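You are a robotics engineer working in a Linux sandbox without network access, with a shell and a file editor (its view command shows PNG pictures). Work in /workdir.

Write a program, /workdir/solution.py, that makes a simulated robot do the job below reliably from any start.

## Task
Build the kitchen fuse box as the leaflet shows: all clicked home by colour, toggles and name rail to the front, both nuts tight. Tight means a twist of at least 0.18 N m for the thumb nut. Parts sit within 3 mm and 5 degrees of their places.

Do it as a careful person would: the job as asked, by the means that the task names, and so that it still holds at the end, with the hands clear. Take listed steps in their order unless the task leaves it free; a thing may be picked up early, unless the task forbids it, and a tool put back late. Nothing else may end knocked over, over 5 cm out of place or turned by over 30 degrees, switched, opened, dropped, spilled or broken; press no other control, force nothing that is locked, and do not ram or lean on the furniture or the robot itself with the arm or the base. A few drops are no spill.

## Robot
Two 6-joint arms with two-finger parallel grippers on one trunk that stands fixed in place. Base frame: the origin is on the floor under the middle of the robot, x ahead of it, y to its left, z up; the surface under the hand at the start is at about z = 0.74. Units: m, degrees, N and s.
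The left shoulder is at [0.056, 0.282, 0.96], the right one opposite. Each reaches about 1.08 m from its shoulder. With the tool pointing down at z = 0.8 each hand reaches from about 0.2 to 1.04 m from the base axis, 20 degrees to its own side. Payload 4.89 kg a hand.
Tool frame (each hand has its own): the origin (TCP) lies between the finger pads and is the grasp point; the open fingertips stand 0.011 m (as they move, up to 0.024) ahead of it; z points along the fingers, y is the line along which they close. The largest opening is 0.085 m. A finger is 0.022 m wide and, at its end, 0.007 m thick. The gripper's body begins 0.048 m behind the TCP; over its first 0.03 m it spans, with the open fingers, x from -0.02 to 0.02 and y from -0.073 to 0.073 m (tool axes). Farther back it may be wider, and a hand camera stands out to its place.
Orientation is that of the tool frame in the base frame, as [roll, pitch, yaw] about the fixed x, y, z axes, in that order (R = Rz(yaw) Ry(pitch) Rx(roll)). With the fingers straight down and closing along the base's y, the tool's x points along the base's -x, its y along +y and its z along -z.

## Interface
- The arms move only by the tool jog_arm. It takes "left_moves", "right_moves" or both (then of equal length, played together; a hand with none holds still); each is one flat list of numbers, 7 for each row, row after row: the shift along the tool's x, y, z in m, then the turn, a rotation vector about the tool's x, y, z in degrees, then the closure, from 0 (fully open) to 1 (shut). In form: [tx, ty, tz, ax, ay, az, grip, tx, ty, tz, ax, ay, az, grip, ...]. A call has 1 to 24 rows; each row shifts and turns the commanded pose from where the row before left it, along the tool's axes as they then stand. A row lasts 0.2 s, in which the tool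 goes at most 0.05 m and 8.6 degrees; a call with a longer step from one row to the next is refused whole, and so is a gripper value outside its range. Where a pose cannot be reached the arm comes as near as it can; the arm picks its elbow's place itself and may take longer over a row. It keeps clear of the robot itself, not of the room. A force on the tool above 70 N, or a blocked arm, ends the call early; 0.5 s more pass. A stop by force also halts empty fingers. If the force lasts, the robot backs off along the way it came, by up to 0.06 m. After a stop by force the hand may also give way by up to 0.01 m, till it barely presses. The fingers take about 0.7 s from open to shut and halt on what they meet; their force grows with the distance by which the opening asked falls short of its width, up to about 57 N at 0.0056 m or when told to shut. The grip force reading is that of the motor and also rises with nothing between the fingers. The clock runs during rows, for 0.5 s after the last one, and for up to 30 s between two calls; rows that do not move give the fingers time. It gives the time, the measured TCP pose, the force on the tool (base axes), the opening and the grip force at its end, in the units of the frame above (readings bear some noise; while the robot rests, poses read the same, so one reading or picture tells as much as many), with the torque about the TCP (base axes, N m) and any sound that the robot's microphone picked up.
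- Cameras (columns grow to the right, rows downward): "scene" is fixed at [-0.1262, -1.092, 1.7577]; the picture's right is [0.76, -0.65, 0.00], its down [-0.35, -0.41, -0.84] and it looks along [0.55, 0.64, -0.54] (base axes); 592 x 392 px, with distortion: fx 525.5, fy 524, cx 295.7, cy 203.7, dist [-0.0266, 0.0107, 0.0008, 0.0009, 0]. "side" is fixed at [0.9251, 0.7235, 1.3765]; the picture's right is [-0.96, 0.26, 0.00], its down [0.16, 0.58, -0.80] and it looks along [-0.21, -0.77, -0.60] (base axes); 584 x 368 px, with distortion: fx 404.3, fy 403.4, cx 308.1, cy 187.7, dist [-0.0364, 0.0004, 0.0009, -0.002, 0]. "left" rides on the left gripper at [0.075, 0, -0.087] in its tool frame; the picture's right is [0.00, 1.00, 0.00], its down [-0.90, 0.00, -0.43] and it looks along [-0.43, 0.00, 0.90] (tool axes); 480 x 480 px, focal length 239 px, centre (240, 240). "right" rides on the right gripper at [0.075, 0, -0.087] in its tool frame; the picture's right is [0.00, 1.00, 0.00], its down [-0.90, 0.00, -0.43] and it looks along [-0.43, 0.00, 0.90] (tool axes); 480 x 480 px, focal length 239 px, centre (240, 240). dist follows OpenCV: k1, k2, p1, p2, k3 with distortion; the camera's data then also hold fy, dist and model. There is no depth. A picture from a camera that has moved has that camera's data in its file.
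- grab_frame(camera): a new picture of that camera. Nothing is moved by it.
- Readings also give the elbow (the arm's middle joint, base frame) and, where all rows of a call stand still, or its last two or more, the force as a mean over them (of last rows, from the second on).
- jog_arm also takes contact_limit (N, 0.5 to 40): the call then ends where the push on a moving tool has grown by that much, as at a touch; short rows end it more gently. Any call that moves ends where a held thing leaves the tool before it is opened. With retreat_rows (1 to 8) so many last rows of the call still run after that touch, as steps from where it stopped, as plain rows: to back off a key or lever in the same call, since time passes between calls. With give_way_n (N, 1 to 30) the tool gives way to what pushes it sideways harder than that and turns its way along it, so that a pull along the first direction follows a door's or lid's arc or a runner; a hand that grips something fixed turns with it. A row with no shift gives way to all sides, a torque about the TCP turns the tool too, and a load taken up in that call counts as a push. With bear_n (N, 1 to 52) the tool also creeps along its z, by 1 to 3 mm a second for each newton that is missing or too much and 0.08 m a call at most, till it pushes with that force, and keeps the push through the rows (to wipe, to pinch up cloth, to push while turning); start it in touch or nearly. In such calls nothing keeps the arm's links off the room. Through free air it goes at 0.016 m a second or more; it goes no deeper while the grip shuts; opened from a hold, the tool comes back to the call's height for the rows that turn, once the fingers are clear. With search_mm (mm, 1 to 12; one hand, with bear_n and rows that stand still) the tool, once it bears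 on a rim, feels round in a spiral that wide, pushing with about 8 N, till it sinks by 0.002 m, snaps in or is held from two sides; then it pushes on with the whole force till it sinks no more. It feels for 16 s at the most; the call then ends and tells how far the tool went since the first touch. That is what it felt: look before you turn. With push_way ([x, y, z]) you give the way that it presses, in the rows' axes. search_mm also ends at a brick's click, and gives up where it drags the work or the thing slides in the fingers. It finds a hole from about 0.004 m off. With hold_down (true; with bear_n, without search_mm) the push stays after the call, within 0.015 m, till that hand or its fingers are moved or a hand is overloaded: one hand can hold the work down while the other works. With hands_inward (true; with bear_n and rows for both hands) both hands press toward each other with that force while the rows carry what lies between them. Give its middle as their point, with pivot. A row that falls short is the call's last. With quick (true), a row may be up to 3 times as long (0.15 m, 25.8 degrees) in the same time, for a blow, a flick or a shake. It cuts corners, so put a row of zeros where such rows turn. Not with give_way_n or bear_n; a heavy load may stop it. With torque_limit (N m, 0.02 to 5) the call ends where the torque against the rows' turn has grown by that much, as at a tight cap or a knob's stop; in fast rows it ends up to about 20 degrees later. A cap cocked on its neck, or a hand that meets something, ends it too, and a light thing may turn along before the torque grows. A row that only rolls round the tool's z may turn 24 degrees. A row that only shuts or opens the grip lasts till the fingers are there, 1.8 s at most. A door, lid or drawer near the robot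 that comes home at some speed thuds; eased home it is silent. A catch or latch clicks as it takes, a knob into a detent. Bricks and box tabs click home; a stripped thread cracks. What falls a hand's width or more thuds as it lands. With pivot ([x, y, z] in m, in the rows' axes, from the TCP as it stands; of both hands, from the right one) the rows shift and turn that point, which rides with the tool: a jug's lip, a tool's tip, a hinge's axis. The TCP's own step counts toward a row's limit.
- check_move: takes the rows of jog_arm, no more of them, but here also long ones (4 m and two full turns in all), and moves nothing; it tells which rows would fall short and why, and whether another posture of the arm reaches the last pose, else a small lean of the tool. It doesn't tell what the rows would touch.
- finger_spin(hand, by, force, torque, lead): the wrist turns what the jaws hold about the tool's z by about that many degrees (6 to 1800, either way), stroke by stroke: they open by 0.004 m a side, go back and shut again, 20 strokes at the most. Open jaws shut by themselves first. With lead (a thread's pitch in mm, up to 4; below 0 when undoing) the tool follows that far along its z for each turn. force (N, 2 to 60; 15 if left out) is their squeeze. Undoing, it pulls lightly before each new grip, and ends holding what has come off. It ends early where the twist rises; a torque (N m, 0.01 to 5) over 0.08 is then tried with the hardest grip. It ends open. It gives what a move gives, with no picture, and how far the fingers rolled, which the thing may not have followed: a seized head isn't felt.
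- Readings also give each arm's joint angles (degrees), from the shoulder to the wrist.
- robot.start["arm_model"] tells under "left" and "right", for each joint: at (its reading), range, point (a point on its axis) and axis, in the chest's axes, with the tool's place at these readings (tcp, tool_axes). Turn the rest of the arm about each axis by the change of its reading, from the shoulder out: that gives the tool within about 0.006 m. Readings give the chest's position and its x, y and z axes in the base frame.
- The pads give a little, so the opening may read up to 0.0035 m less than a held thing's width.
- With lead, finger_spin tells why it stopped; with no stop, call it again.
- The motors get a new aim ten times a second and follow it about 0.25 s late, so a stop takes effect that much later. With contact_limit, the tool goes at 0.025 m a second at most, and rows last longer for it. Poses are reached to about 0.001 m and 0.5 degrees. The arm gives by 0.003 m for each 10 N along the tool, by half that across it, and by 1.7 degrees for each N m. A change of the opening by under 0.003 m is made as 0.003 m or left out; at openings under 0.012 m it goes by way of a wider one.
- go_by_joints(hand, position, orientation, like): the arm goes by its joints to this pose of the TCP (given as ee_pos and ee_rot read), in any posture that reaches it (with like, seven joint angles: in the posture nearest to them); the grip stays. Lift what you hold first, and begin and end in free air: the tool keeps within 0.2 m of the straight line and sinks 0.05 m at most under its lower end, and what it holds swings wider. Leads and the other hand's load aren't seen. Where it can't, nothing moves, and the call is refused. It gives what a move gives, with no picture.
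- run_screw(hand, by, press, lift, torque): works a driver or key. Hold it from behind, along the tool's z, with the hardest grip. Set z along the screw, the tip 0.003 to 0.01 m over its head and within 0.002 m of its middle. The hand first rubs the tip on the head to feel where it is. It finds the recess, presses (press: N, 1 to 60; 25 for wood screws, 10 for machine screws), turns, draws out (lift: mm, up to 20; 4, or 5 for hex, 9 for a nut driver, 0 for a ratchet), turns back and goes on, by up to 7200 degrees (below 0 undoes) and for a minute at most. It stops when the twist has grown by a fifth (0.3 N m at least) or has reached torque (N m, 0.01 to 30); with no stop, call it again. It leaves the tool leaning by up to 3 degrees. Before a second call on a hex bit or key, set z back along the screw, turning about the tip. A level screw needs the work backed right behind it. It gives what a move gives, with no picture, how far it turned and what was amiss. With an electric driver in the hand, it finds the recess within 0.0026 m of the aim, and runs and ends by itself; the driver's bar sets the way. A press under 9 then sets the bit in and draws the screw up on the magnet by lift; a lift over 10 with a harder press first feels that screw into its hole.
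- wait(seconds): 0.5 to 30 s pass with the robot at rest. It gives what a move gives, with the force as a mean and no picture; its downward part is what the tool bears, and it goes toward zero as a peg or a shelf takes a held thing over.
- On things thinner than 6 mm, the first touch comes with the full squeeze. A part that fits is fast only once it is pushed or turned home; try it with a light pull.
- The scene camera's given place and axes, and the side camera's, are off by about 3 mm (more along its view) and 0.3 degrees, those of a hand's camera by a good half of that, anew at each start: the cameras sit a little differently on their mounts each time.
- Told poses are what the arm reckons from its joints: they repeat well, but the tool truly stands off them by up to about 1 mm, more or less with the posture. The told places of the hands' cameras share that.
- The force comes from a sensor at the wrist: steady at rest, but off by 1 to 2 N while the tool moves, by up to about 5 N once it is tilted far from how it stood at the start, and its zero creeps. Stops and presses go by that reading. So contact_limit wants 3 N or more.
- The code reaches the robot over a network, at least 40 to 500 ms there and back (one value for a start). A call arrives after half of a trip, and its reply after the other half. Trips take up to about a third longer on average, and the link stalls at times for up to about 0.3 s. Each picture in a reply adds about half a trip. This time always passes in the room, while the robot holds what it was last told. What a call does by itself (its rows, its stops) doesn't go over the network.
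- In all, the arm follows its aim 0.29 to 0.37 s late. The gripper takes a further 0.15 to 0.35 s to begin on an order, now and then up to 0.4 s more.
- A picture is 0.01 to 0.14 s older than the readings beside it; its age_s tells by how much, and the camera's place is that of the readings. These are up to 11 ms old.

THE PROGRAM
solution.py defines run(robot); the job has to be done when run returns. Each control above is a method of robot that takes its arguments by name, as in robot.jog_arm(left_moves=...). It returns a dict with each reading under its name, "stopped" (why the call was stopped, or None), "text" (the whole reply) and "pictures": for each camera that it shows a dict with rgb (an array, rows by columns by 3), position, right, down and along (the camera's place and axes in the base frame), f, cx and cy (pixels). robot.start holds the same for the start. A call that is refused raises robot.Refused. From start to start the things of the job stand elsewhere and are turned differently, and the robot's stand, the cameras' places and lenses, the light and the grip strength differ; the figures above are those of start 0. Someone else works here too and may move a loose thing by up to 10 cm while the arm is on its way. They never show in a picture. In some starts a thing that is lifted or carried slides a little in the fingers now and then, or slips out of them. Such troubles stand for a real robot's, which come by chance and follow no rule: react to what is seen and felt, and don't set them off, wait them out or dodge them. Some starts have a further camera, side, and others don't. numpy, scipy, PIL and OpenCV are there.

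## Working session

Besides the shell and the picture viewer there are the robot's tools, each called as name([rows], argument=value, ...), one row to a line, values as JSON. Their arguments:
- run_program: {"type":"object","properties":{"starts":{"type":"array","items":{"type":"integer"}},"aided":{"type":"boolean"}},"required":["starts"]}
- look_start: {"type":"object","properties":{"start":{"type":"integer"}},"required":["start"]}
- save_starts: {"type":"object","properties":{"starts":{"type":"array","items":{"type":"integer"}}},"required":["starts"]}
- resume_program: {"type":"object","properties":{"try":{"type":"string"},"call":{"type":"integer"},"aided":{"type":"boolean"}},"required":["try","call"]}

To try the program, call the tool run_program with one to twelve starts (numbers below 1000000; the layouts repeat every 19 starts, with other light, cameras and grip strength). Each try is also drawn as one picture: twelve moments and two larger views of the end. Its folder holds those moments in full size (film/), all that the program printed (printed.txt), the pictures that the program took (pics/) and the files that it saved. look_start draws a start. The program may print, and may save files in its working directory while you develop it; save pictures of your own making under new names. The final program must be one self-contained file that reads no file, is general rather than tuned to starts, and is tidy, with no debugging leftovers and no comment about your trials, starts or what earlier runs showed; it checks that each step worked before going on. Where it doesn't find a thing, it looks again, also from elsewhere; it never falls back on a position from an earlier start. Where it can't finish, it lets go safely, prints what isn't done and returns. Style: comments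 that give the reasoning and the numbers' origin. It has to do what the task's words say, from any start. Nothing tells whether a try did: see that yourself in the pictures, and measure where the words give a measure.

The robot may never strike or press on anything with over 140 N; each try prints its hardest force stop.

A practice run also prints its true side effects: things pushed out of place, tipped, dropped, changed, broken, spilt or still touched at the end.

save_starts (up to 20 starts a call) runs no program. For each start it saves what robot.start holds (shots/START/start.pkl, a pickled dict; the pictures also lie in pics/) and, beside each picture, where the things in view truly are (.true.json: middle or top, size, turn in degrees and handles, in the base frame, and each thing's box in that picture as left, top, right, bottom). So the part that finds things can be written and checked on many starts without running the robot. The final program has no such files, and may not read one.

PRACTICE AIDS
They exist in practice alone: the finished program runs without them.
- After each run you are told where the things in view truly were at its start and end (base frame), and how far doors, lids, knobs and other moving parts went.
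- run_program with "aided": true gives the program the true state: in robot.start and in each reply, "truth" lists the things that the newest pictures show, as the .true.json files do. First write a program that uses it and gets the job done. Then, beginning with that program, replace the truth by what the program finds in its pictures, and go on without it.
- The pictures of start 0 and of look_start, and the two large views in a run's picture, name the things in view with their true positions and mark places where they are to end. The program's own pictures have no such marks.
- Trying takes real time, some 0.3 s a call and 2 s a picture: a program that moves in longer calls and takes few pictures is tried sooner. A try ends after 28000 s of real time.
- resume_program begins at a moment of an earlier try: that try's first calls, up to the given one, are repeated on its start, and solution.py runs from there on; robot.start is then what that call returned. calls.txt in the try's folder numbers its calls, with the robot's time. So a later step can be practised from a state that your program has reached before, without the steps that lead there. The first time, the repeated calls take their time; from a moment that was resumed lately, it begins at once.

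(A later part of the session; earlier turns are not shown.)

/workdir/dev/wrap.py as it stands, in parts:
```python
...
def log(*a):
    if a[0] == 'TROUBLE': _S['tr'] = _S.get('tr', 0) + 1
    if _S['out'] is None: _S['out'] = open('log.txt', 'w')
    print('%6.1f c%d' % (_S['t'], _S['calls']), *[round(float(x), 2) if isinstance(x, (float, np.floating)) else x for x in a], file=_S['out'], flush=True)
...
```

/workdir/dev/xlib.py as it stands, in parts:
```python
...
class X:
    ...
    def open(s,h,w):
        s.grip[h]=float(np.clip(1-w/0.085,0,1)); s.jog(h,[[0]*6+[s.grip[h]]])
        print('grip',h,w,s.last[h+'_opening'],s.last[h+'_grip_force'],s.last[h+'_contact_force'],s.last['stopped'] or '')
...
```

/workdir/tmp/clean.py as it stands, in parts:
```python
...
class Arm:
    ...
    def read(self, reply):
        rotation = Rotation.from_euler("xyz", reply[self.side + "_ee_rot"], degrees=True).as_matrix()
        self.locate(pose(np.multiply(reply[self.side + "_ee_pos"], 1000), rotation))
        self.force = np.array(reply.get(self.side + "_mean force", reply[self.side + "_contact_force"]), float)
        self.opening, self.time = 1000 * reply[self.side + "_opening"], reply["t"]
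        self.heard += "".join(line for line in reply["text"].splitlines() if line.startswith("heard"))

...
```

```bash
cd /workdir; awk '/STEP thumb nut/{n++} n>=1' runs/021_start326/log.txt | grep -v review | head -72 | sed -E 's/ +/ /g' | cut -c1-200;  sed -n '375,400p' runs/021_start326/calls.txt | cut -c1-300
```

```text
 655.3 c327 STEP thumb nut
 655.3 c327 plan thumb nut left seat (0, 0) cost 30 tests 2/530 room 6.0 6.0 zone 0 lean 0 0 w 27.0 43 37 tip [-0. 0. 6.5]
 659.1 c329 pic 53 left
 664.5 c331 shut 26.8 [ 0.44 -0.2 0.35]
 666.1 c332 carry (14, 119)
 669.8 c334 pic 54 left
 669.8 c334 box 0.56 0.57 [1.53 0.3 0.55] [-0.02 0.07 -0.28]
 669.8 c334 held 0.45 other 0.47 moved [-0.81 0.02 -0.25] [-1.63 0.14 0.81] [-0.02 -0.04 0. ]
 673.5 c338 pic 55 left
 673.5 c338 box 0.55 0.54 [1.58 0.25 0.02] [ 0. 0.02 -0.4 ]
 673.5 c338 held 0.49 other 0.50 moved [-0.19 0.1 0.24] [-0.81 0.14 1.1 ] [-0.08 -0.04 0. ]
 678.6 c342 contact [-0.32 -0.12 8.88] [-0.49 0.37 0.46]
 696.0 c343 searched [-0.17 -0.66 5.98]
 696.9 c344 press 8 [12.01 -3.53 5.96] [-0.1 0.1 0. ] 
 697.8 c345 gap 5.98
 705.0 c348 regrip 26.8 [0.8 3.5 2.4] [ 0.09 0.08 -0.01] -166.03
 708.9 c349 stroke 331.81 [-8.9 2.5 1.2] [0.07 0.22 0. ] 
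 715.0 c350 regrip 26.8 [0.1 0.3 2.9] [ 0.06 0.03 -0.01] -165.7
 718.9 c351 stroke 331.62 [-0.3 -0.1 -0.1] [ 0. -0.14 0. ] 
 724.7 c352 regrip 26.8 [0.5 0.7 3. ] [ 0.05 0.07 -0.03] -165.79
 730.2 c353 stroke 331.63 [ 0.6 -0.7 0.5] [-0.12 0.03 0. ] 
 736.1 c354 regrip 26.8 [ 0. -0.4 2.6] [ 0.13 0.04 -0.03] -166.25
 740.0 c355 stroke 331.93 [ 0.5 -0.3 0.5] [0.07 0.08 0. ] 
 745.9 c356 regrip 26.8 [0.3 0. 2.3] [ 0.09 0.04 -0.01] -166.0
 749.5 c357 stroke 331.86 [ 1.6 -0.3 0.2] [ 0. 0.13 -0.01] 
 755.2 c358 regrip 26.4 [ 0.6 -0.8 2.9] [ 0.38 -0.06 -0.04] -165.87
 758.7 c359 stroke 331.84 [ 0.6 -1.2 0.4] [0.17 0.05 0. ] 
 785.0 c360 SPIN {'hand': 'left', 'by': 540, 'force': 30, 'torque': 0.27, 'lead': 1} 0.0, 0.6] | right_mean force: [0.71, -0.16, 0.29] | right_moment: [0.01, 0.1, -0.01] | right_opening: 0.0851 | righ
 785.0 c360 STOP the twist at the wrist rose to the torque asked for
 787.6 c362 STEP thumb nut
 787.6 c362 plan thumb nut left seat (0, 0) cost 32 tests 5/528 room 6.0 6.0 zone 0 lean 0 0 w 27.0 43 37 tip [0. 0. 6.5]
 790.9 c364 pic 56 left
 796.7 c366 shut 26.8 [ 0.87 -0.45 1.16]
 798.2 c367 carry (39, 118)
 807.7 c370 pic 57 left
 807.7 c370 box 0.47 0.46 [ 0.96 -2.1 1.08] [ 0.04 -0.03 0.27]
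 807.7 c370 held 0.40 other 0.42 moved [0.22 0.19 0.24] [-0.31 0.17 1.28] [-0.05 -0.03 0. ]
 811.7 c374 pic 58 left
 811.7 c374 box 0.52 0.48 [ 0.84 -2.53 1.4 ] [ 0.04 -0.06 0.74]
 811.7 c374 held 0.41 other 0.41 moved [0.04 0.04 0.04] [-0. 0.04 0.11] [-0.03 -0.02 -0. ]
 816.8 c378 contact [-0. -0.13 9.43] [-0.18 1.36 -0.15]
 834.5 c379 searched [-0.53 -6.28 3.74]
 835.4 c380 press 8 [-12.08 11.46 8.55] [ 0.1 -0.1 0. ] 
 836.2 c381 gap 3.74
 843.7 c384 regrip 26.4 [0.4 0.6 2.2] [-0.06 0.01 0. ] -166.15
 848.0 c385 stroke 332.14 [12.1 -3.2 -0.4] [ 0.29 -0.16 0. ] 
 854.3 c386 regrip 26.0 [3.1 1.1 1.6] [ 0.14 0. -0.01] -166.49
 859.2 c387 stroke 332.34 [4.8 0.1 0.9] [0.28 0.02 0. ] 
 865.5 c388 regrip 26.4 [1.9 1.9 1.5] [ 0.11 -0.16 -0.06] -166.39
 869.7 c389 stroke 332.04 [5.6 0.9 0.5] [0.43 0.05 0. ] 
 875.8 c390 regrip 26.4 [1.2 1.5 1.1] [ 0.16 -0.15 -0.04] -166.2
 879.7 c391 stroke 332.04 [ 1.6 2.1 -0.1] [ 0.3 -0.03 -0.01] 
 885.4 c392 regrip 26.4 [1.9 1.5 0.6] [ 0.05 0.02 -0.04] -166.26
 889.3 c393 stroke 331.74 [2.4 1.6 0.7] [ 0.43 0.01 -0.01] 
 895.1 c394 regrip 26.4 [ 1.5 -0.4 2.1] [ 0.2 0.1 -0.04] -165.77
 899.4 c395 stroke 331.51 [2.8 0.2 1.1] [0.34 0.05 0. ] 
 954.0 c396 SPIN {'hand': 'left', 'by': 540, 'force': 30, 'torque': 0.27, 'lead': 1} ht_contact_force: [-0.4, 0.5, 0.5] | right_mean force: [-0.48, 0.57, 0.34] | right_moment: [-0.05, -0.08, -0.01] | 
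 954.0 c396 STOP the grip shut on nothing
 959.1 c399 SPIN {'hand': 'left', 'by': 540, 'force': 30, 'torque': 0.27, 'lead': 1} t_force: [-0.3, 0.4, 0.9] | right_mean force: [-0.23, 0.11, 0.72] | right_moment: [-0.04, -0.04, -0.03] | right_ope
 959.1 c399 STOP the jaws are shut, and hold nothing
 964.3 c402 SPIN {'hand': 'left', 'by': 540, 'force': 30, 'torque': 0.27, 'lead': 1} _force: [-0.7, -0.2, 0.6] | right_mean force: [-0.45, -0.06, 0.58] | right_moment: [0.05, -0.12, -0.02] | right_ope
 964.3 c402 STOP the jaws are shut, and hold nothing
 964.3 c402 TROUBLE the nut does not get tight
 966.7 c405 pic 59 left
 968.3 c407 pic 60 left
 969.9 c409 pic 61 left
 971.6 c411 pic 62 left
 971.6 c411 inspect [100.55 -7.29] 4
 971.6 c411 box 0.13 0.74 [-0.95 -1.05 0.02] [-0.01 -0.01 1.35]
 971.6 c411 find_box 0.49 0.75 [733.82 -45.97 750.82]
 971.6 c411 found thumb nut 0.55 [ 97.46 -32.78 93.94] up [ 0. -0. 1.]
 971.6 c411 found thumb nut 0.55 [ 97.47 -32.78 93.92] up [-0. 0. 1.]
375 813.5 s jog_arm
376 814.3 s jog_arm
377 815.4 s jog_arm
378 816.8 s jog_arm
379 834.5 s jog_arm
380 835.4 s jog_arm
381 836.2 s jog_arm
382 838.1 s jog_arm
383 839.0 s jog_arm
384 843.7 s jog_arm
385 848.0 s jog_arm
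386 854.3 s jog_arm
387 859.2 s jog_arm
388 865.5 s jog_arm
389 869.7 s jog_arm
390 875.8 s jog_arm
391 879.7 s jog_arm
392 885.4 s jog_arm
393 889.3 s jog_arm
394 895.1 s jog_arm
395 899.4 s jog_arm
396 954.0 s finger_spin
397 955.5 s jog_arm
398 956.3 s jog_arm
399 959.1 s finger_spin
400 960.6 s jog_arm
```

```bash
cd /workdir; cat > dev/n2.py <<'E'
import glob,re,sys,numpy as np,collections
num=lambda s:[float(x) for x in re.findall(r'-?\d+\.?\d*',s)]
C=collections.defaultdict(list)
for f in sorted(sum([glob.glob('/workdir/runs/%s/log.txt'%p) for p in sys.argv[1:]],[])):
    L=open(f).read().splitlines(); kind=None
    for i,l in enumerate(L):
        w=l.split(None,3)
        if len(w)<4: continue
        if w[2]=='STEP': kind=w[3]
        if w[2]=='contact': C[kind.split()[-1]].append(num(w[3])[2])
        if w[2]=='searched' and 'nut' not in kind:
            j=max(k for k in range(i) if ' contact ' in L[k])
            print(f.split('/')[3],kind,'| c',num(L[j].split(None,3)[3]),'dt %.0f'%(float(w[0])-float(L[j].split()[0])),'S',num(w[3]),'|',' / '.join(re.sub(r' +',' ',x[12:])[:50] for x in L[i+1:i+3]))
for k,v in C.items(): print(k,len(v),np.percentile(v,[0,10,50,90,97,100]).round(1))
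E
python dev/n2.py '021_*' '016_*' '013_*' '020_*' '015_*' '014_*' | cut -c1-260
```

```text
013_start190 neutral bar | c [0.07, -0.04, 5.25, -0.78, 0.35, 1.31] dt 13 S [-2.17, -1.49, 1.18, 2.0] |  press 14 [-0.18 -0.05 5.41] [ 0.4 0.2 -0.2]  /  press 26 [-5.58 2.25 24.21] [ 0.7 -0.2 -1.6] hear
013_start190 earth bar | c [-0.28, -0.2, 5.26, 0.25, -0.12, 1.51] dt 8 S [-2.02, -1.01, 0.96, 2.0] |  press 14 [-0.05 -0.22 6.01] [ 0.3 0. -0.2]  /  press 26 [-4.55 2.38 23.71] [ 0.4 -0.3 -1.3] hear
013_start191 neutral bar | c [-0.39, 0.47, 6.2, -0.16, 0.11, 0.26] dt 9 S [0.8, -0.38, 1.6, 2.0] |  press 14 [-3.76 3.31 6.36] [ 0.1 -0.1 -0.2]  /  press 26 [-6.86 3.71 23.06] [-0.1 0.3 -1.4] heard
013_start191 earth bar | c [-0.14, -0.29, 5.74, 0.14, 0.33, 1.46] dt 17 S [0.94, -1.92, 2.08] |  press 14 [-6.26 5.93 11.96] [0. 0. 0.]  /  press 26 [-4.56 3.93 21.16] [-0.1 0.1 -1.8] 
013_start191 cover | c [-0.41, 0.5, 15.05, 0.92, -0.98, -0.06] dt 18 S [-2.35, 0.9, 0.22] |  press 6 [3.52 3.32 6.44] [ 0. -0.1 0. ]  /  press 12 [ 1.82 0.62 13.04] [ 0. -0.2 -0.1] 
013_start192 neutral bar | c [-0.1, 0.2, 6.15, 0.08, -0.08, -0.69] dt 18 S [-2.26, 0.54, 1.06] |  press 14 [ 2.88 -6.78 10.11] [ 0.2 0.2 -0.1]  /  press 26 [-1.92 -4.68 24.91] [ 0.5 -0.6 -1.5] hea
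013_start194 neutral bar | c [0.83, -0.44, 5.57, -0.27, -0.44, 1.19] dt 8 S [-0.59, -0.34, 1.57, 2.0] |  press 14 [0.53 0.56 5.59] [ 0. 0.1 -0.2]  /  press 26 [-2.27 -1.24 22.69] [ 0.3 0.1 -1.6] hear
013_start194 earth bar | c [-0.31, 0.87, 5.98, -0.27, -0.37, 1.39] dt 8 S [-0.99, 0.1, 1.59, 2.0] |  press 14 [-2.37 -1.37 7.09] [ 0.1 -0.2 -0.2]  /  press 26 [-6.47 -2.47 22.09] [-0.1 -0.3 -0.9] 
013_start194 cover | c [0.03, -0.22, 8.86, 0.01, 0.1, 0.7] dt 4 S [-0.43, -1.31, 0.81, 2.0] |  press 6 [0.01 0. 0.3 ] [-0.1 0.1 0.1]  /  press 12 [-2.59 1.1 11.4 ] [0.3 0. 0. ] 
013_start195 neutral bar | c [-0.13, -0.42, 5.4, -0.19, -0.05, 1.85] dt 9 S [0.35, 1.27, 0.52, 2.0] |  press 14 [2.11 1.25 5.95] [-0.1 -0.2 -0.2]  /  press 26 [-5.09 3.45 24.45] [ 0.5 0.3 -1.4] heard
013_start195 earth bar | c [-0.04, 0.1, 5.35, 0.17, -0.71, 1.11] dt 8 S [0.54, 0.57, 0.89, 2.0] |  press 14 [-4.83 0.39 8.41] [-0.1 -0.2 -0.6]  /  press 26 [-6.83 2.49 22.91] [-0.5 0.4 -2.3] heard
013_start196 neutral bar | c [0.17, -0.44, 5.27, -0.34, 0.27, 0.9] dt 8 S [-0.51, -0.63, 1.57, 2.0] |  press 14 [-0.34 -0.23 6.2 ] [ 0.1 0.1 -0.2]  /  press 26 [-4.94 -0.53 24.6 ] [ 0.2 0.5 -1.4] hear
013_start196 earth bar | c [-0.36, -0.23, 6.13, 0.08, 0.03, 0.62] dt 8 S [-1.02, -0.64, 1.53, 2.0] |  press 14 [-2.22 -2.07 8.12] [ 0.2 -0.1 -0.4]  /  press 26 [-7.52 -3.97 24.92] [-0.1 -0.5 -1.6] hea
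013_start197 neutral bar | c [0.96, 0.21, 6.17, 0.05, 1.4, 1.0] dt 10 S [1.66, -0.63, 2.72, 2.0] |  press 14 [-4.55 2.1 6.1 ] [ 0.1 -0.2 0. ]  /  press 26 [-7.55 6.6 21.4 ] [-0.1 -0.3 0. ] 
013_start197 neutral bar | c [-0.43, 0.62, 6.6, -0.08, -0.04, 1.53] dt 7 S [-4.43, 5.72, 6.4] |  pic 12 left /  box 0.58 0.76 [ 1.39 -1.24 0.7 ] [-0.04 -0.01 -0.
013_start197 neutral bar | c [0.82, 1.58, 7.25, -0.74, 0.2, 1.78] dt 7 S [3.87, -1.08, 4.13, 2.0] |  pic 13 left /  box 0.56 0.76 [ 1.37 -1.32 0.75] [ 0.04 -0.01 -0.
013_start197 neutral bar | c [-0.9, -1.05, 6.77, 0.17, -0.08, 2.11] dt 9 S [1.58, -0.75, 4.12, 2.0] | ROUBLE the neutral bar does not go into its place /  carry (24, 73)
013_start197 neutral bar | c [0.52, 0.18, 6.43, 0.08, 0.58, 0.88] dt 4 S [0.35, -1.36, 1.13, 2.0] |  press 14 [-0.22 1.18 7.58] [ 0.3 0. -0.3]  /  press 26 [-5.52 1.58 25.18] [ 0.4 0.4 -1.3] heard
013_start197 earth bar | c [-0.25, -0.26, 5.75, -0.07, -0.79, 0.34] dt 8 S [0.34, -1.04, 1.15, 2.0] |  press 14 [-2.67 0.91 7.74] [ 0. 0. -0.3]  /  press 26 [-7.97 3.81 21.84] [-0.3 0.3 -1.4] heard
013_start197 cover | c [-0.07, 0.02, 8.21, -0.81, 0.3, 1.25] dt 6 S [1.27, -1.02, 0.04, 2.0] |  press 6 [-0.21 -0.1 0.55] [0.3 0. 0.2]  /  press 12 [-2.81 1.1 11.55] [ 0.5 0. -0.1] 
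013_start199 neutral bar | c [-0.23, -0.04, 5.05, 0.02, 0.02, 1.42] dt 7 S [-1.29, 0.18, 1.38, 2.0] |  press 14 [-0.38 0.42 5.92] [ 0.2 0. -0.1]  /  press 26 [-3.18 -1.88 23.72] [ 0.3 0.3 -0.4] 
013_start199 earth bar | c [0.33, -0.6, 5.87, 0.41, -0.42, 1.62] dt 8 S [-0.15, 0.06, 1.27, 2.0] |  press 14 [ 0.61 -0.42 6.22] [ 0.1 -0.3 -0.1]  /  press 26 [-1.89 -1.82 20.82] [ 0.3 0. -1.6] heard
013_start199 cover | c [-0.64, 0.04, 14.94, 0.14, 0.3, 0.5] dt 3 S [-0.34, -0.7, 0.38, 2.0] |  press 6 [ 0.14 -0.1 2.5 ] [-0.1 0. 0. ]  /  press 12 [-0.96 0.3 11.1 ] [ 0. 0. -0.1] 
013_start201 neutral bar | c [-0.44, 0.08, 5.82, 0.02, -0.05, 1.36] dt 11 S [1.6, -1.31, 2.54, 2.0] |  press 14 [-2.58 0.65 7.66] [-0.1 -0.1 0. ]  /  press 26 [-7.38 2.55 26.96] [-0.1 -0.2 -0.1] 
013_start201 neutral bar | c [0.46, 0.23, 6.63, 0.79, -0.31, 1.17] dt 13 S [-2.02, -1.9, 2.25, 2.0] |  press 14 [-1.51 0.39 7.97] [ 0. -0.3 -0.7]  /  press 26 [-7.41 3.09 24.07] [ 0. 0.2 -2.8] heard:
013_start201 earth bar | c [0.17, -0.13, 5.42, 0.68, 0.3, 0.33] dt 9 S [-1.44, -1.24, 1.33, 2.0] |  press 14 [0.18 0. 6.83] [ 0.2 -0.1 -0.2]  /  press 26 [-2.42 1.3 25.23] [ 0.8 -0.3 -0.7] heard
013_start201 cover | c [-0.51, 0.11, 8.62, -0.03, -0.02, -0.27] dt 4 S [0.26, -1.13, 0.65, 2.0] |  press 6 [ 0.07 -0.32 -0.17] [0.3 0.1 0.2]  /  press 12 [-2.23 0.78 10.83] [ 0.9 0. -0.3] 
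013_start202 neutral bar | c [-0.42, -0.21, 5.75, -0.29, -0.19, 2.34] dt 9 S [1.16, -0.57, 1.65, 2.0] |  press 14 [ 0.71 -0.09 5.54] [ 0.1 -0.1 -0.2]  /  press 26 [-0.49 1.01 23.14] [ 0.6 -0.3 -1.3] hear
013_start202 earth bar | c [-0.85, 0.12, 5.96, -0.17, -0.36, 1.91] dt 9 S [1.19, -0.47, 1.47, 2.0] |  press 14 [-0.27 -0.26 6.01] [ 0.1 0. -0.2]  /  press 26 [ 0.43 0.74 21.41] [ 0.5 -0.1 -1.5] hear
013_start205 neutral bar | c [0.2, 0.18, 5.73, -0.97, 0.33, 1.83] dt 8 S [-0.19, -0.22, 1.53, 2.0] |  press 14 [-0.87 0.13 7.03] [ 0.2 0.2 -0.2]  /  press 26 [-2.97 -0.67 22.33] [ 0.3 0.2 -0.6] 
013_start208 neutral bar | c [0.37, 0.15, 6.76, -0.25, -0.52, 1.92] dt 4 S [0.4, -1.0, 2.17, 2.0] |  press 14 [-1.45 -0.12 5.92] [ 0.5 -0.3 0. ]  /  press 26 [-4.05 4.88 19.92] [ 1. -1.6 0. ] 
013_start208 neutral bar | c [0.29, 0.38, 5.54, 0.16, 0.42, 1.44] dt 5 S [1.86, -1.31, 2.61, 2.0] |  press 14 [-1.34 1.72 6.54] [ 0.5 -0.2 0. ]  /  press 26 [-4.14 5.52 19.84] [ 0.9 -0.6 -0.1] 
013_start208 neutral bar | c [1.65, 1.28, 6.13, 0.19, 2.03, 1.72] dt 8 S [-1.4, -0.6, 0.88, 2.0] |  press 14 [-3.41 2.73 6.52] [ 0.1 -0.3 -0.2]  /  press 26 [-4.41 4.73 20.32] [ 0.3 -0.8 -0.6] 
014_start216 neutral bar | c [0.01, -0.49, 4.92, 0.17, 0.45, 1.66] dt 9 S [-0.98, -0.23, 1.01, 2.0] |  press 14 [-1.33 0.25 7.56] [ 0. 0. -0.2]  /  press 26 [-6.33 2.45 22.46] [-0.6 -0.2 -1.4] hear
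014_start218 neutral bar | c [0.42, -0.5, 6.32, -0.15, -0.1, 1.67] dt 8 S [0.49, -0.08, 1.52, 2.0] |  press 14 [1.05 1. 5.37] [ 0.1 0. -0.2]  /  press 26 [-2.85 -2.5 22.27] [ 0.4 0.6 -1. ] heard
014_start218 earth bar | c [0.31, -0.21, 7.03, 0.62, 0.17, 0.58] dt 8 S [-0.67, -0.31, 2.35, 2.0] |  press 14 [0.52 0.17 7.38] [ 0.1 0.2 -0.2]  /  press 26 [-3.18 -0.03 20.68] [ 0.4 0.5 -1.4] hear
014_start227 neutral bar | c [-0.07, 0.24, 6.01, -0.81, 0.2, 0.57] dt 7 S [0.49, 0.29, 1.61, 2.0] |  press 14 [-0.21 0.5 5.97] [ 0.1 0. -0.1]  /  press 26 [-1.81 -3.2 22.17] [ 0.4 0.7 -0.4] 
015_start235 neutral bar | c [0.1, 0.44, 5.87, -0.14, -0.13, 0.78] dt 4 S [-0.41, -1.18, 0.87, 2.0] |  press 14 [-0.64 0.47 7.48] [ 0.2 -0.2 -0.2]  /  press 26 [-4.84 -0.03 23.28] [ 0.4 -0.2 -1.5] hea
015_start237 neutral bar | c [0.41, -0.37, 6.29, 0.04, 0.14, 1.02] dt 12 S [-0.04, -0.13, 1.36, 2.0] |  press 14 [-0.16 -0.26 6.42] [ 0. 0.1 -0.2]  /  press 26 [-5.66 -1.86 21.52] [ 0.1 0.7 -2.1] hear
015_start237 earth bar | c [-0.09, -0.6, 5.49, 0.44, 0.46, 0.81] dt 8 S [-0.13, 0.7, 0.89, 2.0] |  press 14 [-4.46 -0.44 8.31] [ 0.1 -0.1 -0.2]  /  press 26 [-7.86 -2.84 22.51] [-0.3 -0.1 -1.3] hea
015_start246 neutral bar | c [-0.7, 0.51, 6.69, 0.8, 0.43, 1.39] dt 12 S [0.05, -0.8, 1.9, 2.0] |  press 14 [-1.7 0.03 5.59] [ 0.2 0.3 -0.2]  /  press 26 [-4.5 -3.87 21.69] [ 0.2 0.9 -0.5] 
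016_start248 neutral bar | c [-0.19, -0.29, 5.27, -0.49, 0.12, 2.01] dt 18 S [0.37, -2.55, 0.98] |  press 14 [ 6.91 -3.08 13.21] [-0.2 0.1 -0.1]  /  press 26 [-0.59 0.32 24.31] [ 0.1 0.3 -2.3] heard
016_start248 earth bar | c [-0.49, 0.11, 5.28, 0.08, -0.37, 1.46] dt 9 S [0.4, -1.2, 0.69, 2.0] |  press 14 [-2.12 1.23 7.26] [ 0. 0.1 -0.2]  /  press 26 [-5.62 2.93 23.36] [ 0.1 0. -0.5] 
016_start250 neutral bar | c [-0.34, -0.22, 5.3, 0.08, -0.18, -1.29] dt 18 S [1.54, -1.04, 1.5, 2.0] |  press 14 [-1.12 -0.68 6.91] [ 0.1 0.1 -0.2]  /  press 26 [-5.42 -2.78 22.61] [ 0. 0.4 -1.6] heard
016_start250 earth bar | c [-0.1, -0.03, 5.92, -0.19, 0.8, 1.48] dt 8 S [-0.96, -0.51, 1.22, 2.0] |  press 14 [-1.49 -0.2 5.98] [ 0.2 -0.1 -0.2]  /  press 26 [-8.99 -5.6 25.88] [-0.1 -0.6 -1.1] hear
016_start252 neutral bar | c [0.6, 0.31, 6.4, -0.23, -0.08, 1.87] dt 5 S [0.63, 1.34, -0.09, 2.0] |  gap -0.09 /  pic 16 left
016_start252 earth bar | c [-0.05, 0.09, 5.59, 0.97, -0.89, 1.38] dt 6 S [0.48, 1.14, 0.69, 2.0] |  press 14 [0.57 0.01 8.58] [ 0.3 -0.3 -0.2]  /  press 26 [-4.33 3.31 23.88] [ 0.4 -0.1 -1.4] hear
016_start254 neutral bar | c [-0.01, 0.02, 6.36, 0.38, -0.09, 1.26] dt 10 S [0.45, -0.67, 1.87, 2.0] |  press 14 [-3.02 0.71 6.86] [-0.1 -0.3 -0.3]  /  press 26 [-5.32 0.91 24.06] [-0.4 -0.3 -0.8] 
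016_start254 earth bar | c [-0.47, 0.14, 5.99, -0.41, -0.32, 2.4] dt 5 S [0.4, -1.39, 1.29, 2.0] |  press 14 [-0.11 0.18 8.5 ] [ 0. 0. -0.2]  /  press 26 [-4.21 2.98 21.1 ] [ 0.4 0.2 -1.4] heard
016_start255 neutral bar | c [-0.03, -0.15, 5.67, -1.22, -0.6, 1.35] dt 9 S [1.37, -0.32, 1.67, 2.0] |  press 14 [0.68 1.3 5.65] [ 0. -0.2 -0.1]  /  press 26 [-4.02 -2.1 21.75] [ 0.4 0.5 -1.5] heard
016_start256 cover | c [-0.34, 0.56, 8.7, -0.11, -0.25, 1.64] dt 5 S [-1.46, -1.73, 0.7, 2.0] |  press 6 [ 1.19 -1.05 -1.26] [0. 0. 0.1]  /  press 12 [-0.81 2.05 10.94] [ 0. -0.2 -0.1] 
016_start257 neutral bar | c [0.32, 0.07, 6.13, 0.02, 0.78, 1.11] dt 7 S [0.02, 0.66, 1.74, 2.0] |  press 14 [-0.58 0.08 5.81] [ 0.1 0.1 -0.1]  /  press 26 [-5.38 -2.52 24.51] [ 0.2 0.4 -1.5] hear
016_start257 earth bar | c [-0.1, 0.14, 6.91, 0.04, -0.23, 1.8] dt 8 S [0.21, 0.03, 2.11, 2.0] |  press 14 [-0.26 -0.13 6.2 ] [ 0.3 0.2 -0.1]  /  press 26 [-5.86 -3.33 23.8 ] [ 0.3 0.2 -1.3] hear
016_start260 neutral bar | c [0.35, 0.49, 6.45, 0.24, -1.01, 1.86] dt 7 S [-6.75, 5.1, 6.25] |  pic 12 left /  box 0.52 0.67 [1.56 0.32 0.54] [ 0.04 -0.06 0.09]
016_start260 neutral bar | c [0.02, 0.25, 6.16, -0.11, 0.36, 1.71] dt 12 S [-1.83, -1.48, 1.57, 2.0] |  press 14 [-4.21 0.86 6.71] [ 0.2 0.1 -0.1]  /  press 26 [-5.41 2.66 23.21] [ 0.1 -0.1 -0.4] 
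016_start260 earth bar | c [0.23, 0.8, 6.51, -0.49, 0.35, 1.03] dt 11 S [-1.53, -0.79, 1.81, 2.0] |  press 14 [-2.29 2.95 5.83] [ 0. -0.3 -0.1]  /  press 26 [-6.39 4.45 22.83] [-0.2 0.1 -1.2] heard
016_start261 earth bar | c [-0.58, -0.13, 6.04, 0.07, 0.39, 0.26] dt 9 S [0.17, 0.65, 1.64, 2.0] |  press 14 [-0.03 0.19 7.06] [ 0.2 0.2 -0.2]  /  press 26 [-5.73 -1.21 21.96] [ 0.1 0.8 -1.4] hear
016_start263 earth bar | c [0.82, 0.01, 5.34, -0.45, -0.56, 2.22] dt 8 S [0.49, -0.47, 1.34, 2.0] |  press 14 [ 0.75 -0.06 7.22] [ 0.1 0.4 -0.3]  /  press 26 [-4.85 -2.26 26.22] [ 0.2 0.4 -1.5] hear
016_start264 earth bar | c [-0.28, -0.13, 6.3, 0.36, -0.51, 0.51] dt 9 S [0.03, -0.33, 1.81, 2.0] |  press 14 [-1.94 0.89 6.71] [-0.1 0. -0.3]  /  press 26 [-5.94 3.19 23.21] [-0.7 0.1 -1.5] heard
016_start265 neutral bar | c [-0.05, 0.77, 5.14, 0.2, 0.1, 1.97] dt 8 S [-0.71, 0.04, 0.82, 2.0] |  press 14 [-0.4 0.2 5.97] [ 0.1 0.1 -0.1]  /  press 26 [-2.1 -4.5 19.47] [ 0.1 0.5 -0.9] heard:
016_start265 earth bar | c [-0.11, -0.9, 6.24, -0.27, 0.58, 1.69] dt 5 S [-0.35, 0.72, 0.23, 2.0] |  gap 0.24 /  pic 24 right
020_start304 neutral bar | c [0.18, 0.58, 6.37, -0.51, 0.49, 2.04] dt 6 S [-1.95, -1.11, 1.67] |  press 14 [-1.41 0.39 7.74] [ 0.1 -0.1 -0.2]  /  press 26 [-2.91 0.49 21.94] [ 0.1 -0.1 -1.4] hear
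020_start304 earth bar | c [0.31, -0.03, 5.32, 0.36, -0.11, -0.52] dt 18 S [0.51, -1.34, 0.72] |  press 14 [ 4.16 -0.31 13.88] [0. 0.1 0. ]  /  press 26 [-1.54 -0.91 24.88] [ 0. 0.2 -0.1] 
020_start305 neutral bar | c [0.33, 0.0, 6.34, 0.73, -0.42, 1.24] dt 17 S [-0.56, -1.63, 1.86] |  press 14 [-0.57 1.88 13.94] [ 0. -0.1 -0.1]  /  press 26 [-2.77 2.18 23.64] [ 0.1 -0.6 -1.2] 
020_start305 earth bar | c [-0.61, -0.3, 6.62, -0.18, -0.36, 1.64] dt 9 S [-1.23, 0.97, 2.03] |  press 14 [-0.08 -0.16 5.94] [ 0.2 -0.2 -0.2]  /  press 26 [-2.58 2.04 22.44] [ 0.6 -0.4 -1.5] hear
020_start314 neutral bar | c [-0.49, 0.71, 6.78, -0.29, -1.13, 2.57] dt 7 S [0.5, -0.89, 2.18] |  press 14 [-0.09 -0.23 5.87] [ 0.1 0.1 -0.2]  /  press 26 [-3.39 -1.13 25.47] [ 0.5 0.4 -0.6] 
020_start315 red breaker | c [-0.03, -0.38, 6.66, -0.01, 0.09, 2.32] dt 17 S [2.77, -1.34, 6.02] |  pic 42 right true-est [ 2.57 -0.85 3.99] tilt 2 /  box 0.63 0.44 [ 1.61 -1.14 0.65] [0.05 0.04 0.17]
020_start316 blue breaker | c [-0.64, 0.26, 4.6, 0.53, 0.4, 0.51] dt 18 S [0.17, 0.94, 1.61] |  press 14 [-0.17 -5.9 9.21] [-0.1 -0.4 -0.1]  /  press 26 [-2.17 -6.8 24.61] [ 0.1 -0.5 -0.3] 
020_start319 earth leakage switch | c [-0.51, -0.63, 20.31, 0.18, 0.17, 0.55] dt 6 S [2.36, 0.46, 1.42] |  press 14 [-1.62 -0.33 8.55] [ 0. 0. -0.1]  /  press 26 [-4.42 -1.23 24.65] [ 0.1 0.2 -0.4] 
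020_start319 yellow breaker | c [0.8, -0.35, 13.46, -0.11, 0.21, 0.47] dt 7 S [2.55, -0.32, 2.47] |  press 14 [-0.41 3.51 7.57] [ 0.2 0.1 -0.3]  /  press 26 [ 0.69 6.51 22.97] [ 0.9 2.1 -1.9] heard
021_start321 earth bar | c [0.25, 0.31, 6.84, -0.22, 0.08, 1.07] dt 5 S [1.62, 0.98, 1.76] |  press 14 [-1.72 0.58 7.17] [ 0.1 0. -0.1]  /  press 26 [-6.22 3.18 21.97] [-0.4 0.2 -1.2] heard
021_start322 earth bar | c [0.17, 0.3, 6.5, -0.27, 0.31, 1.21] dt 6 S [0.5, -0.28, 1.94] |  press 14 [-0.27 0.41 7.61] [ 0. 0. -0.1]  /  press 26 [-6.27 -0.29 21.11] [ 0. 0.5 -1.6] heard
021_start323 neutral bar | c [0.25, 0.4, 6.86, 0.79, -0.3, 0.64] dt 4 S [0.31, -0.41, 1.55] |  press 14 [-1.01 -0.3 7.24] [ 0.1 -0.1 -0.3]  /  press 26 [-7.01 1.5 24.04] [-0.1 0. -1.3] heard: 
021_start324 neutral bar | c [0.66, -0.48, 6.53, -0.09, -0.11, 0.89] dt 8 S [-0.85, -0.82, 2.65] |  press 14 [-0.29 -0.21 7.79] [ 0.2 -0.1 -0.3]  /  press 26 [-1.89 0.89 21.99] [ 0.3 -0.6 -1.6] hear
021_start324 earth bar | c [-0.08, 0.02, 5.63, 0.23, -0.56, 1.7] dt 9 S [1.16, -0.79, 0.83] |  press 14 [-2.47 0.84 7.4 ] [ 0. 0.1 -0.2]  /  press 26 [-3.97 3.84 22.6 ] [-0.1 0.4 -1.3] heard
021_start324 earth leakage switch | c [-0.2, 0.12, 4.57, 0.16, -0.34, 0.09] dt 8 S [0.8, -0.84, 1.99] |  press 14 [0.36 1.56 6.59] [-0.1 0. -0.1]  /  press 26 [-3.94 2.66 26.49] [ 0.7 -0.1 -0.8] 
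021_start325 neutral bar | c [-0.34, 0.1, 6.95, -0.27, 0.63, 0.84] dt 12 S [1.78, 0.52, 3.38] |  press 14 [-1.77 -0.57 5.94] [ 0. 0.1 -0.1]  /  press 26 [-7.67 0.83 26.14] [-0.2 1.5 -0.4] 
021_start325 earth bar | c [0.39, 0.1, 5.77, 0.61, -0.62, 0.32] dt 3 S [0.42, 0.48, -0.13] |  gap -0.13 / STEP earth leakage switch
021_start326 earth bar | c [-0.58, 0.36, 6.1, 0.6, -1.23, 1.66] dt 10 S [0.27, 0.89, 1.29] |  press 14 [-1.3 -1.83 7.96] [ 0. -0.1 -0.5]  /  press 26 [-5.8 -3.93 23.46] [-0.4 -0.6 -1.7] hear
021_start327 earth bar | c [0.09, 0.11, 5.1, 0.31, 0.37, 0.51] dt 7 S [-1.32, 0.71, 1.3] |  press 14 [-0.39 -1.63 6.51] [ 0.2 -0.1 -0.3]  /  press 26 [-8.59 -3.33 23.81] [ 0. -0.5 -1.5] hear
021_start328 neutral bar | c [-0.89, -0.46, 6.41, 1.13, 0.11, 0.2] dt 3 S [-0.48, 1.11, 1.11] |  press 14 [-1.17 -0.09 7.6 ] [ 0.3 0. -0.1]  /  press 26 [-7.67 1.91 27.6 ] [ 0.5 0.2 -0.1] 
021_start328 earth bar | c [-0.31, 0.48, 4.8, -0.01, -1.26, -0.74] dt 18 S [-0.27, -0.76, 0.22] |  press 14 [-10.01 3.94 13.96] [ 0. -0.1 -0.4]  /  press 26 [-11.21 3.64 24.76] [-0.6 0.6 -1.2] hear
021_start328 cover | c [-0.54, 0.43, 14.66, 0.07, 0.48, -0.65] dt 5 S [-2.63, -0.13, -0.03] |  press 6 [-0.13 -0.22 0.85] [ 0.1 0.2 -0.1]  /  press 12 [-3.13 1.28 13.45] [ 0.2 0.1 -0.2] 
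021_start329 neutral bar | c [0.01, 0.17, 6.03, 0.57, 0.14, 0.58] dt 4 S [0.66, 0.91, -0.07] |  gap -0.07 / TEP earth bar
021_start329 earth bar | c [0.05, -0.33, 5.98, -0.16, -0.37, 1.22] dt 10 S [0.75, 1.01, 1.19] |  press 14 [-1.66 2.03 6.42] [ 0.1 0. -0.1]  /  press 26 [-4.66 -0.37 24.32] [-0.3 0.5 -1.2] hear
021_start330 neutral bar | c [0.1, 0.09, 5.52, 0.82, 0.75, 1.29] dt 13 S [-2.4, 0.74, 0.93] |  press 14 [-2.58 -0.45 8.59] [ 0. -0.2 -0.2]  /  press 26 [-5.88 0.65 21.89] [-0.1 -0.4 -0.5] 
021_start330 earth bar | c [0.56, 0.23, 4.81, -0.07, 0.01, 1.55] dt 8 S [-1.57, -0.12, 0.9] |  press 14 [-0.37 0.31 8.35] [ 0.2 0. -0.2]  /  press 26 [-3.27 1.61 21.35] [ 0.7 -0.2 -0.5] 
021_start330 cover | c [-0.16, 0.35, 14.77, 0.15, -0.08, -0.33] dt 9 S [-2.98, 0.31, 0.51] |  press 6 [-0.25 -0.88 0.47] [-0.2 -0.1 0.1]  /  press 12 [-2.45 0.92 11.27] [ 0. -0.2 0. ] 
021_start331 neutral bar | c [0.86, -0.71, 5.49, 0.77, -0.03, 2.28] dt 7 S [-1.23, -0.55, 1.69] |  press 14 [-0.33 -1.73 5.78] [ 0.1 0. -0.2]  /  press 26 [-4.93 -3.73 23.48] [ 0.1 -0.4 -1.5] hea
021_start331 earth bar | c [-0.16, 0.49, 6.41, 0.05, 0.05, 0.84] dt 4 S [-0.16, -0.58, 1.51] |  press 14 [-1.05 -0.65 8.34] [ 0.3 0.3 -0.1]  /  press 26 [-5.45 -1.25 23.84] [ 0.1 0.4 -1.2] hear
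021_start331 cover | c [0.13, -0.17, 8.05, -1.18, 0.21, 0.35] dt 4 S [-0.27, -1.71, 0.18] |  press 6 [-0.18 0.51 0.35] [0.3 0.1 0.3]  /  press 12 [-2.28 2.41 11.55] [0.5 0. 0. ] 
021_start332 earth bar | c [0.21, 0.08, 4.88, 0.21, 0.12, 1.44] dt 8 S [-0.44, -0.06, 0.98] |  press 14 [0.51 1.32 5.54] [ 0.1 -0.1 -0.2]  /  press 26 [-3.39 -0.98 23.24] [ 0.7 0.2 -0.9] hear
bar 108 [-4.1  1.4  5.6  6.6  6.9  7.2]
switch 61 [ 0.1  1.3  1.9  3.   4.3 20.3]
breaker 289 [ 0.4  1.2  1.6  2.   2.9 13.5]
busbar 42 [-4.  -3.1  1.   3.9  4.2  5.7]
cover 45 [-2.5 -0.2  0.4  8.8 14.9 15. ]
nut 87 [ 4.6  5.3  9.4 10.7 10.9 11.9]
```

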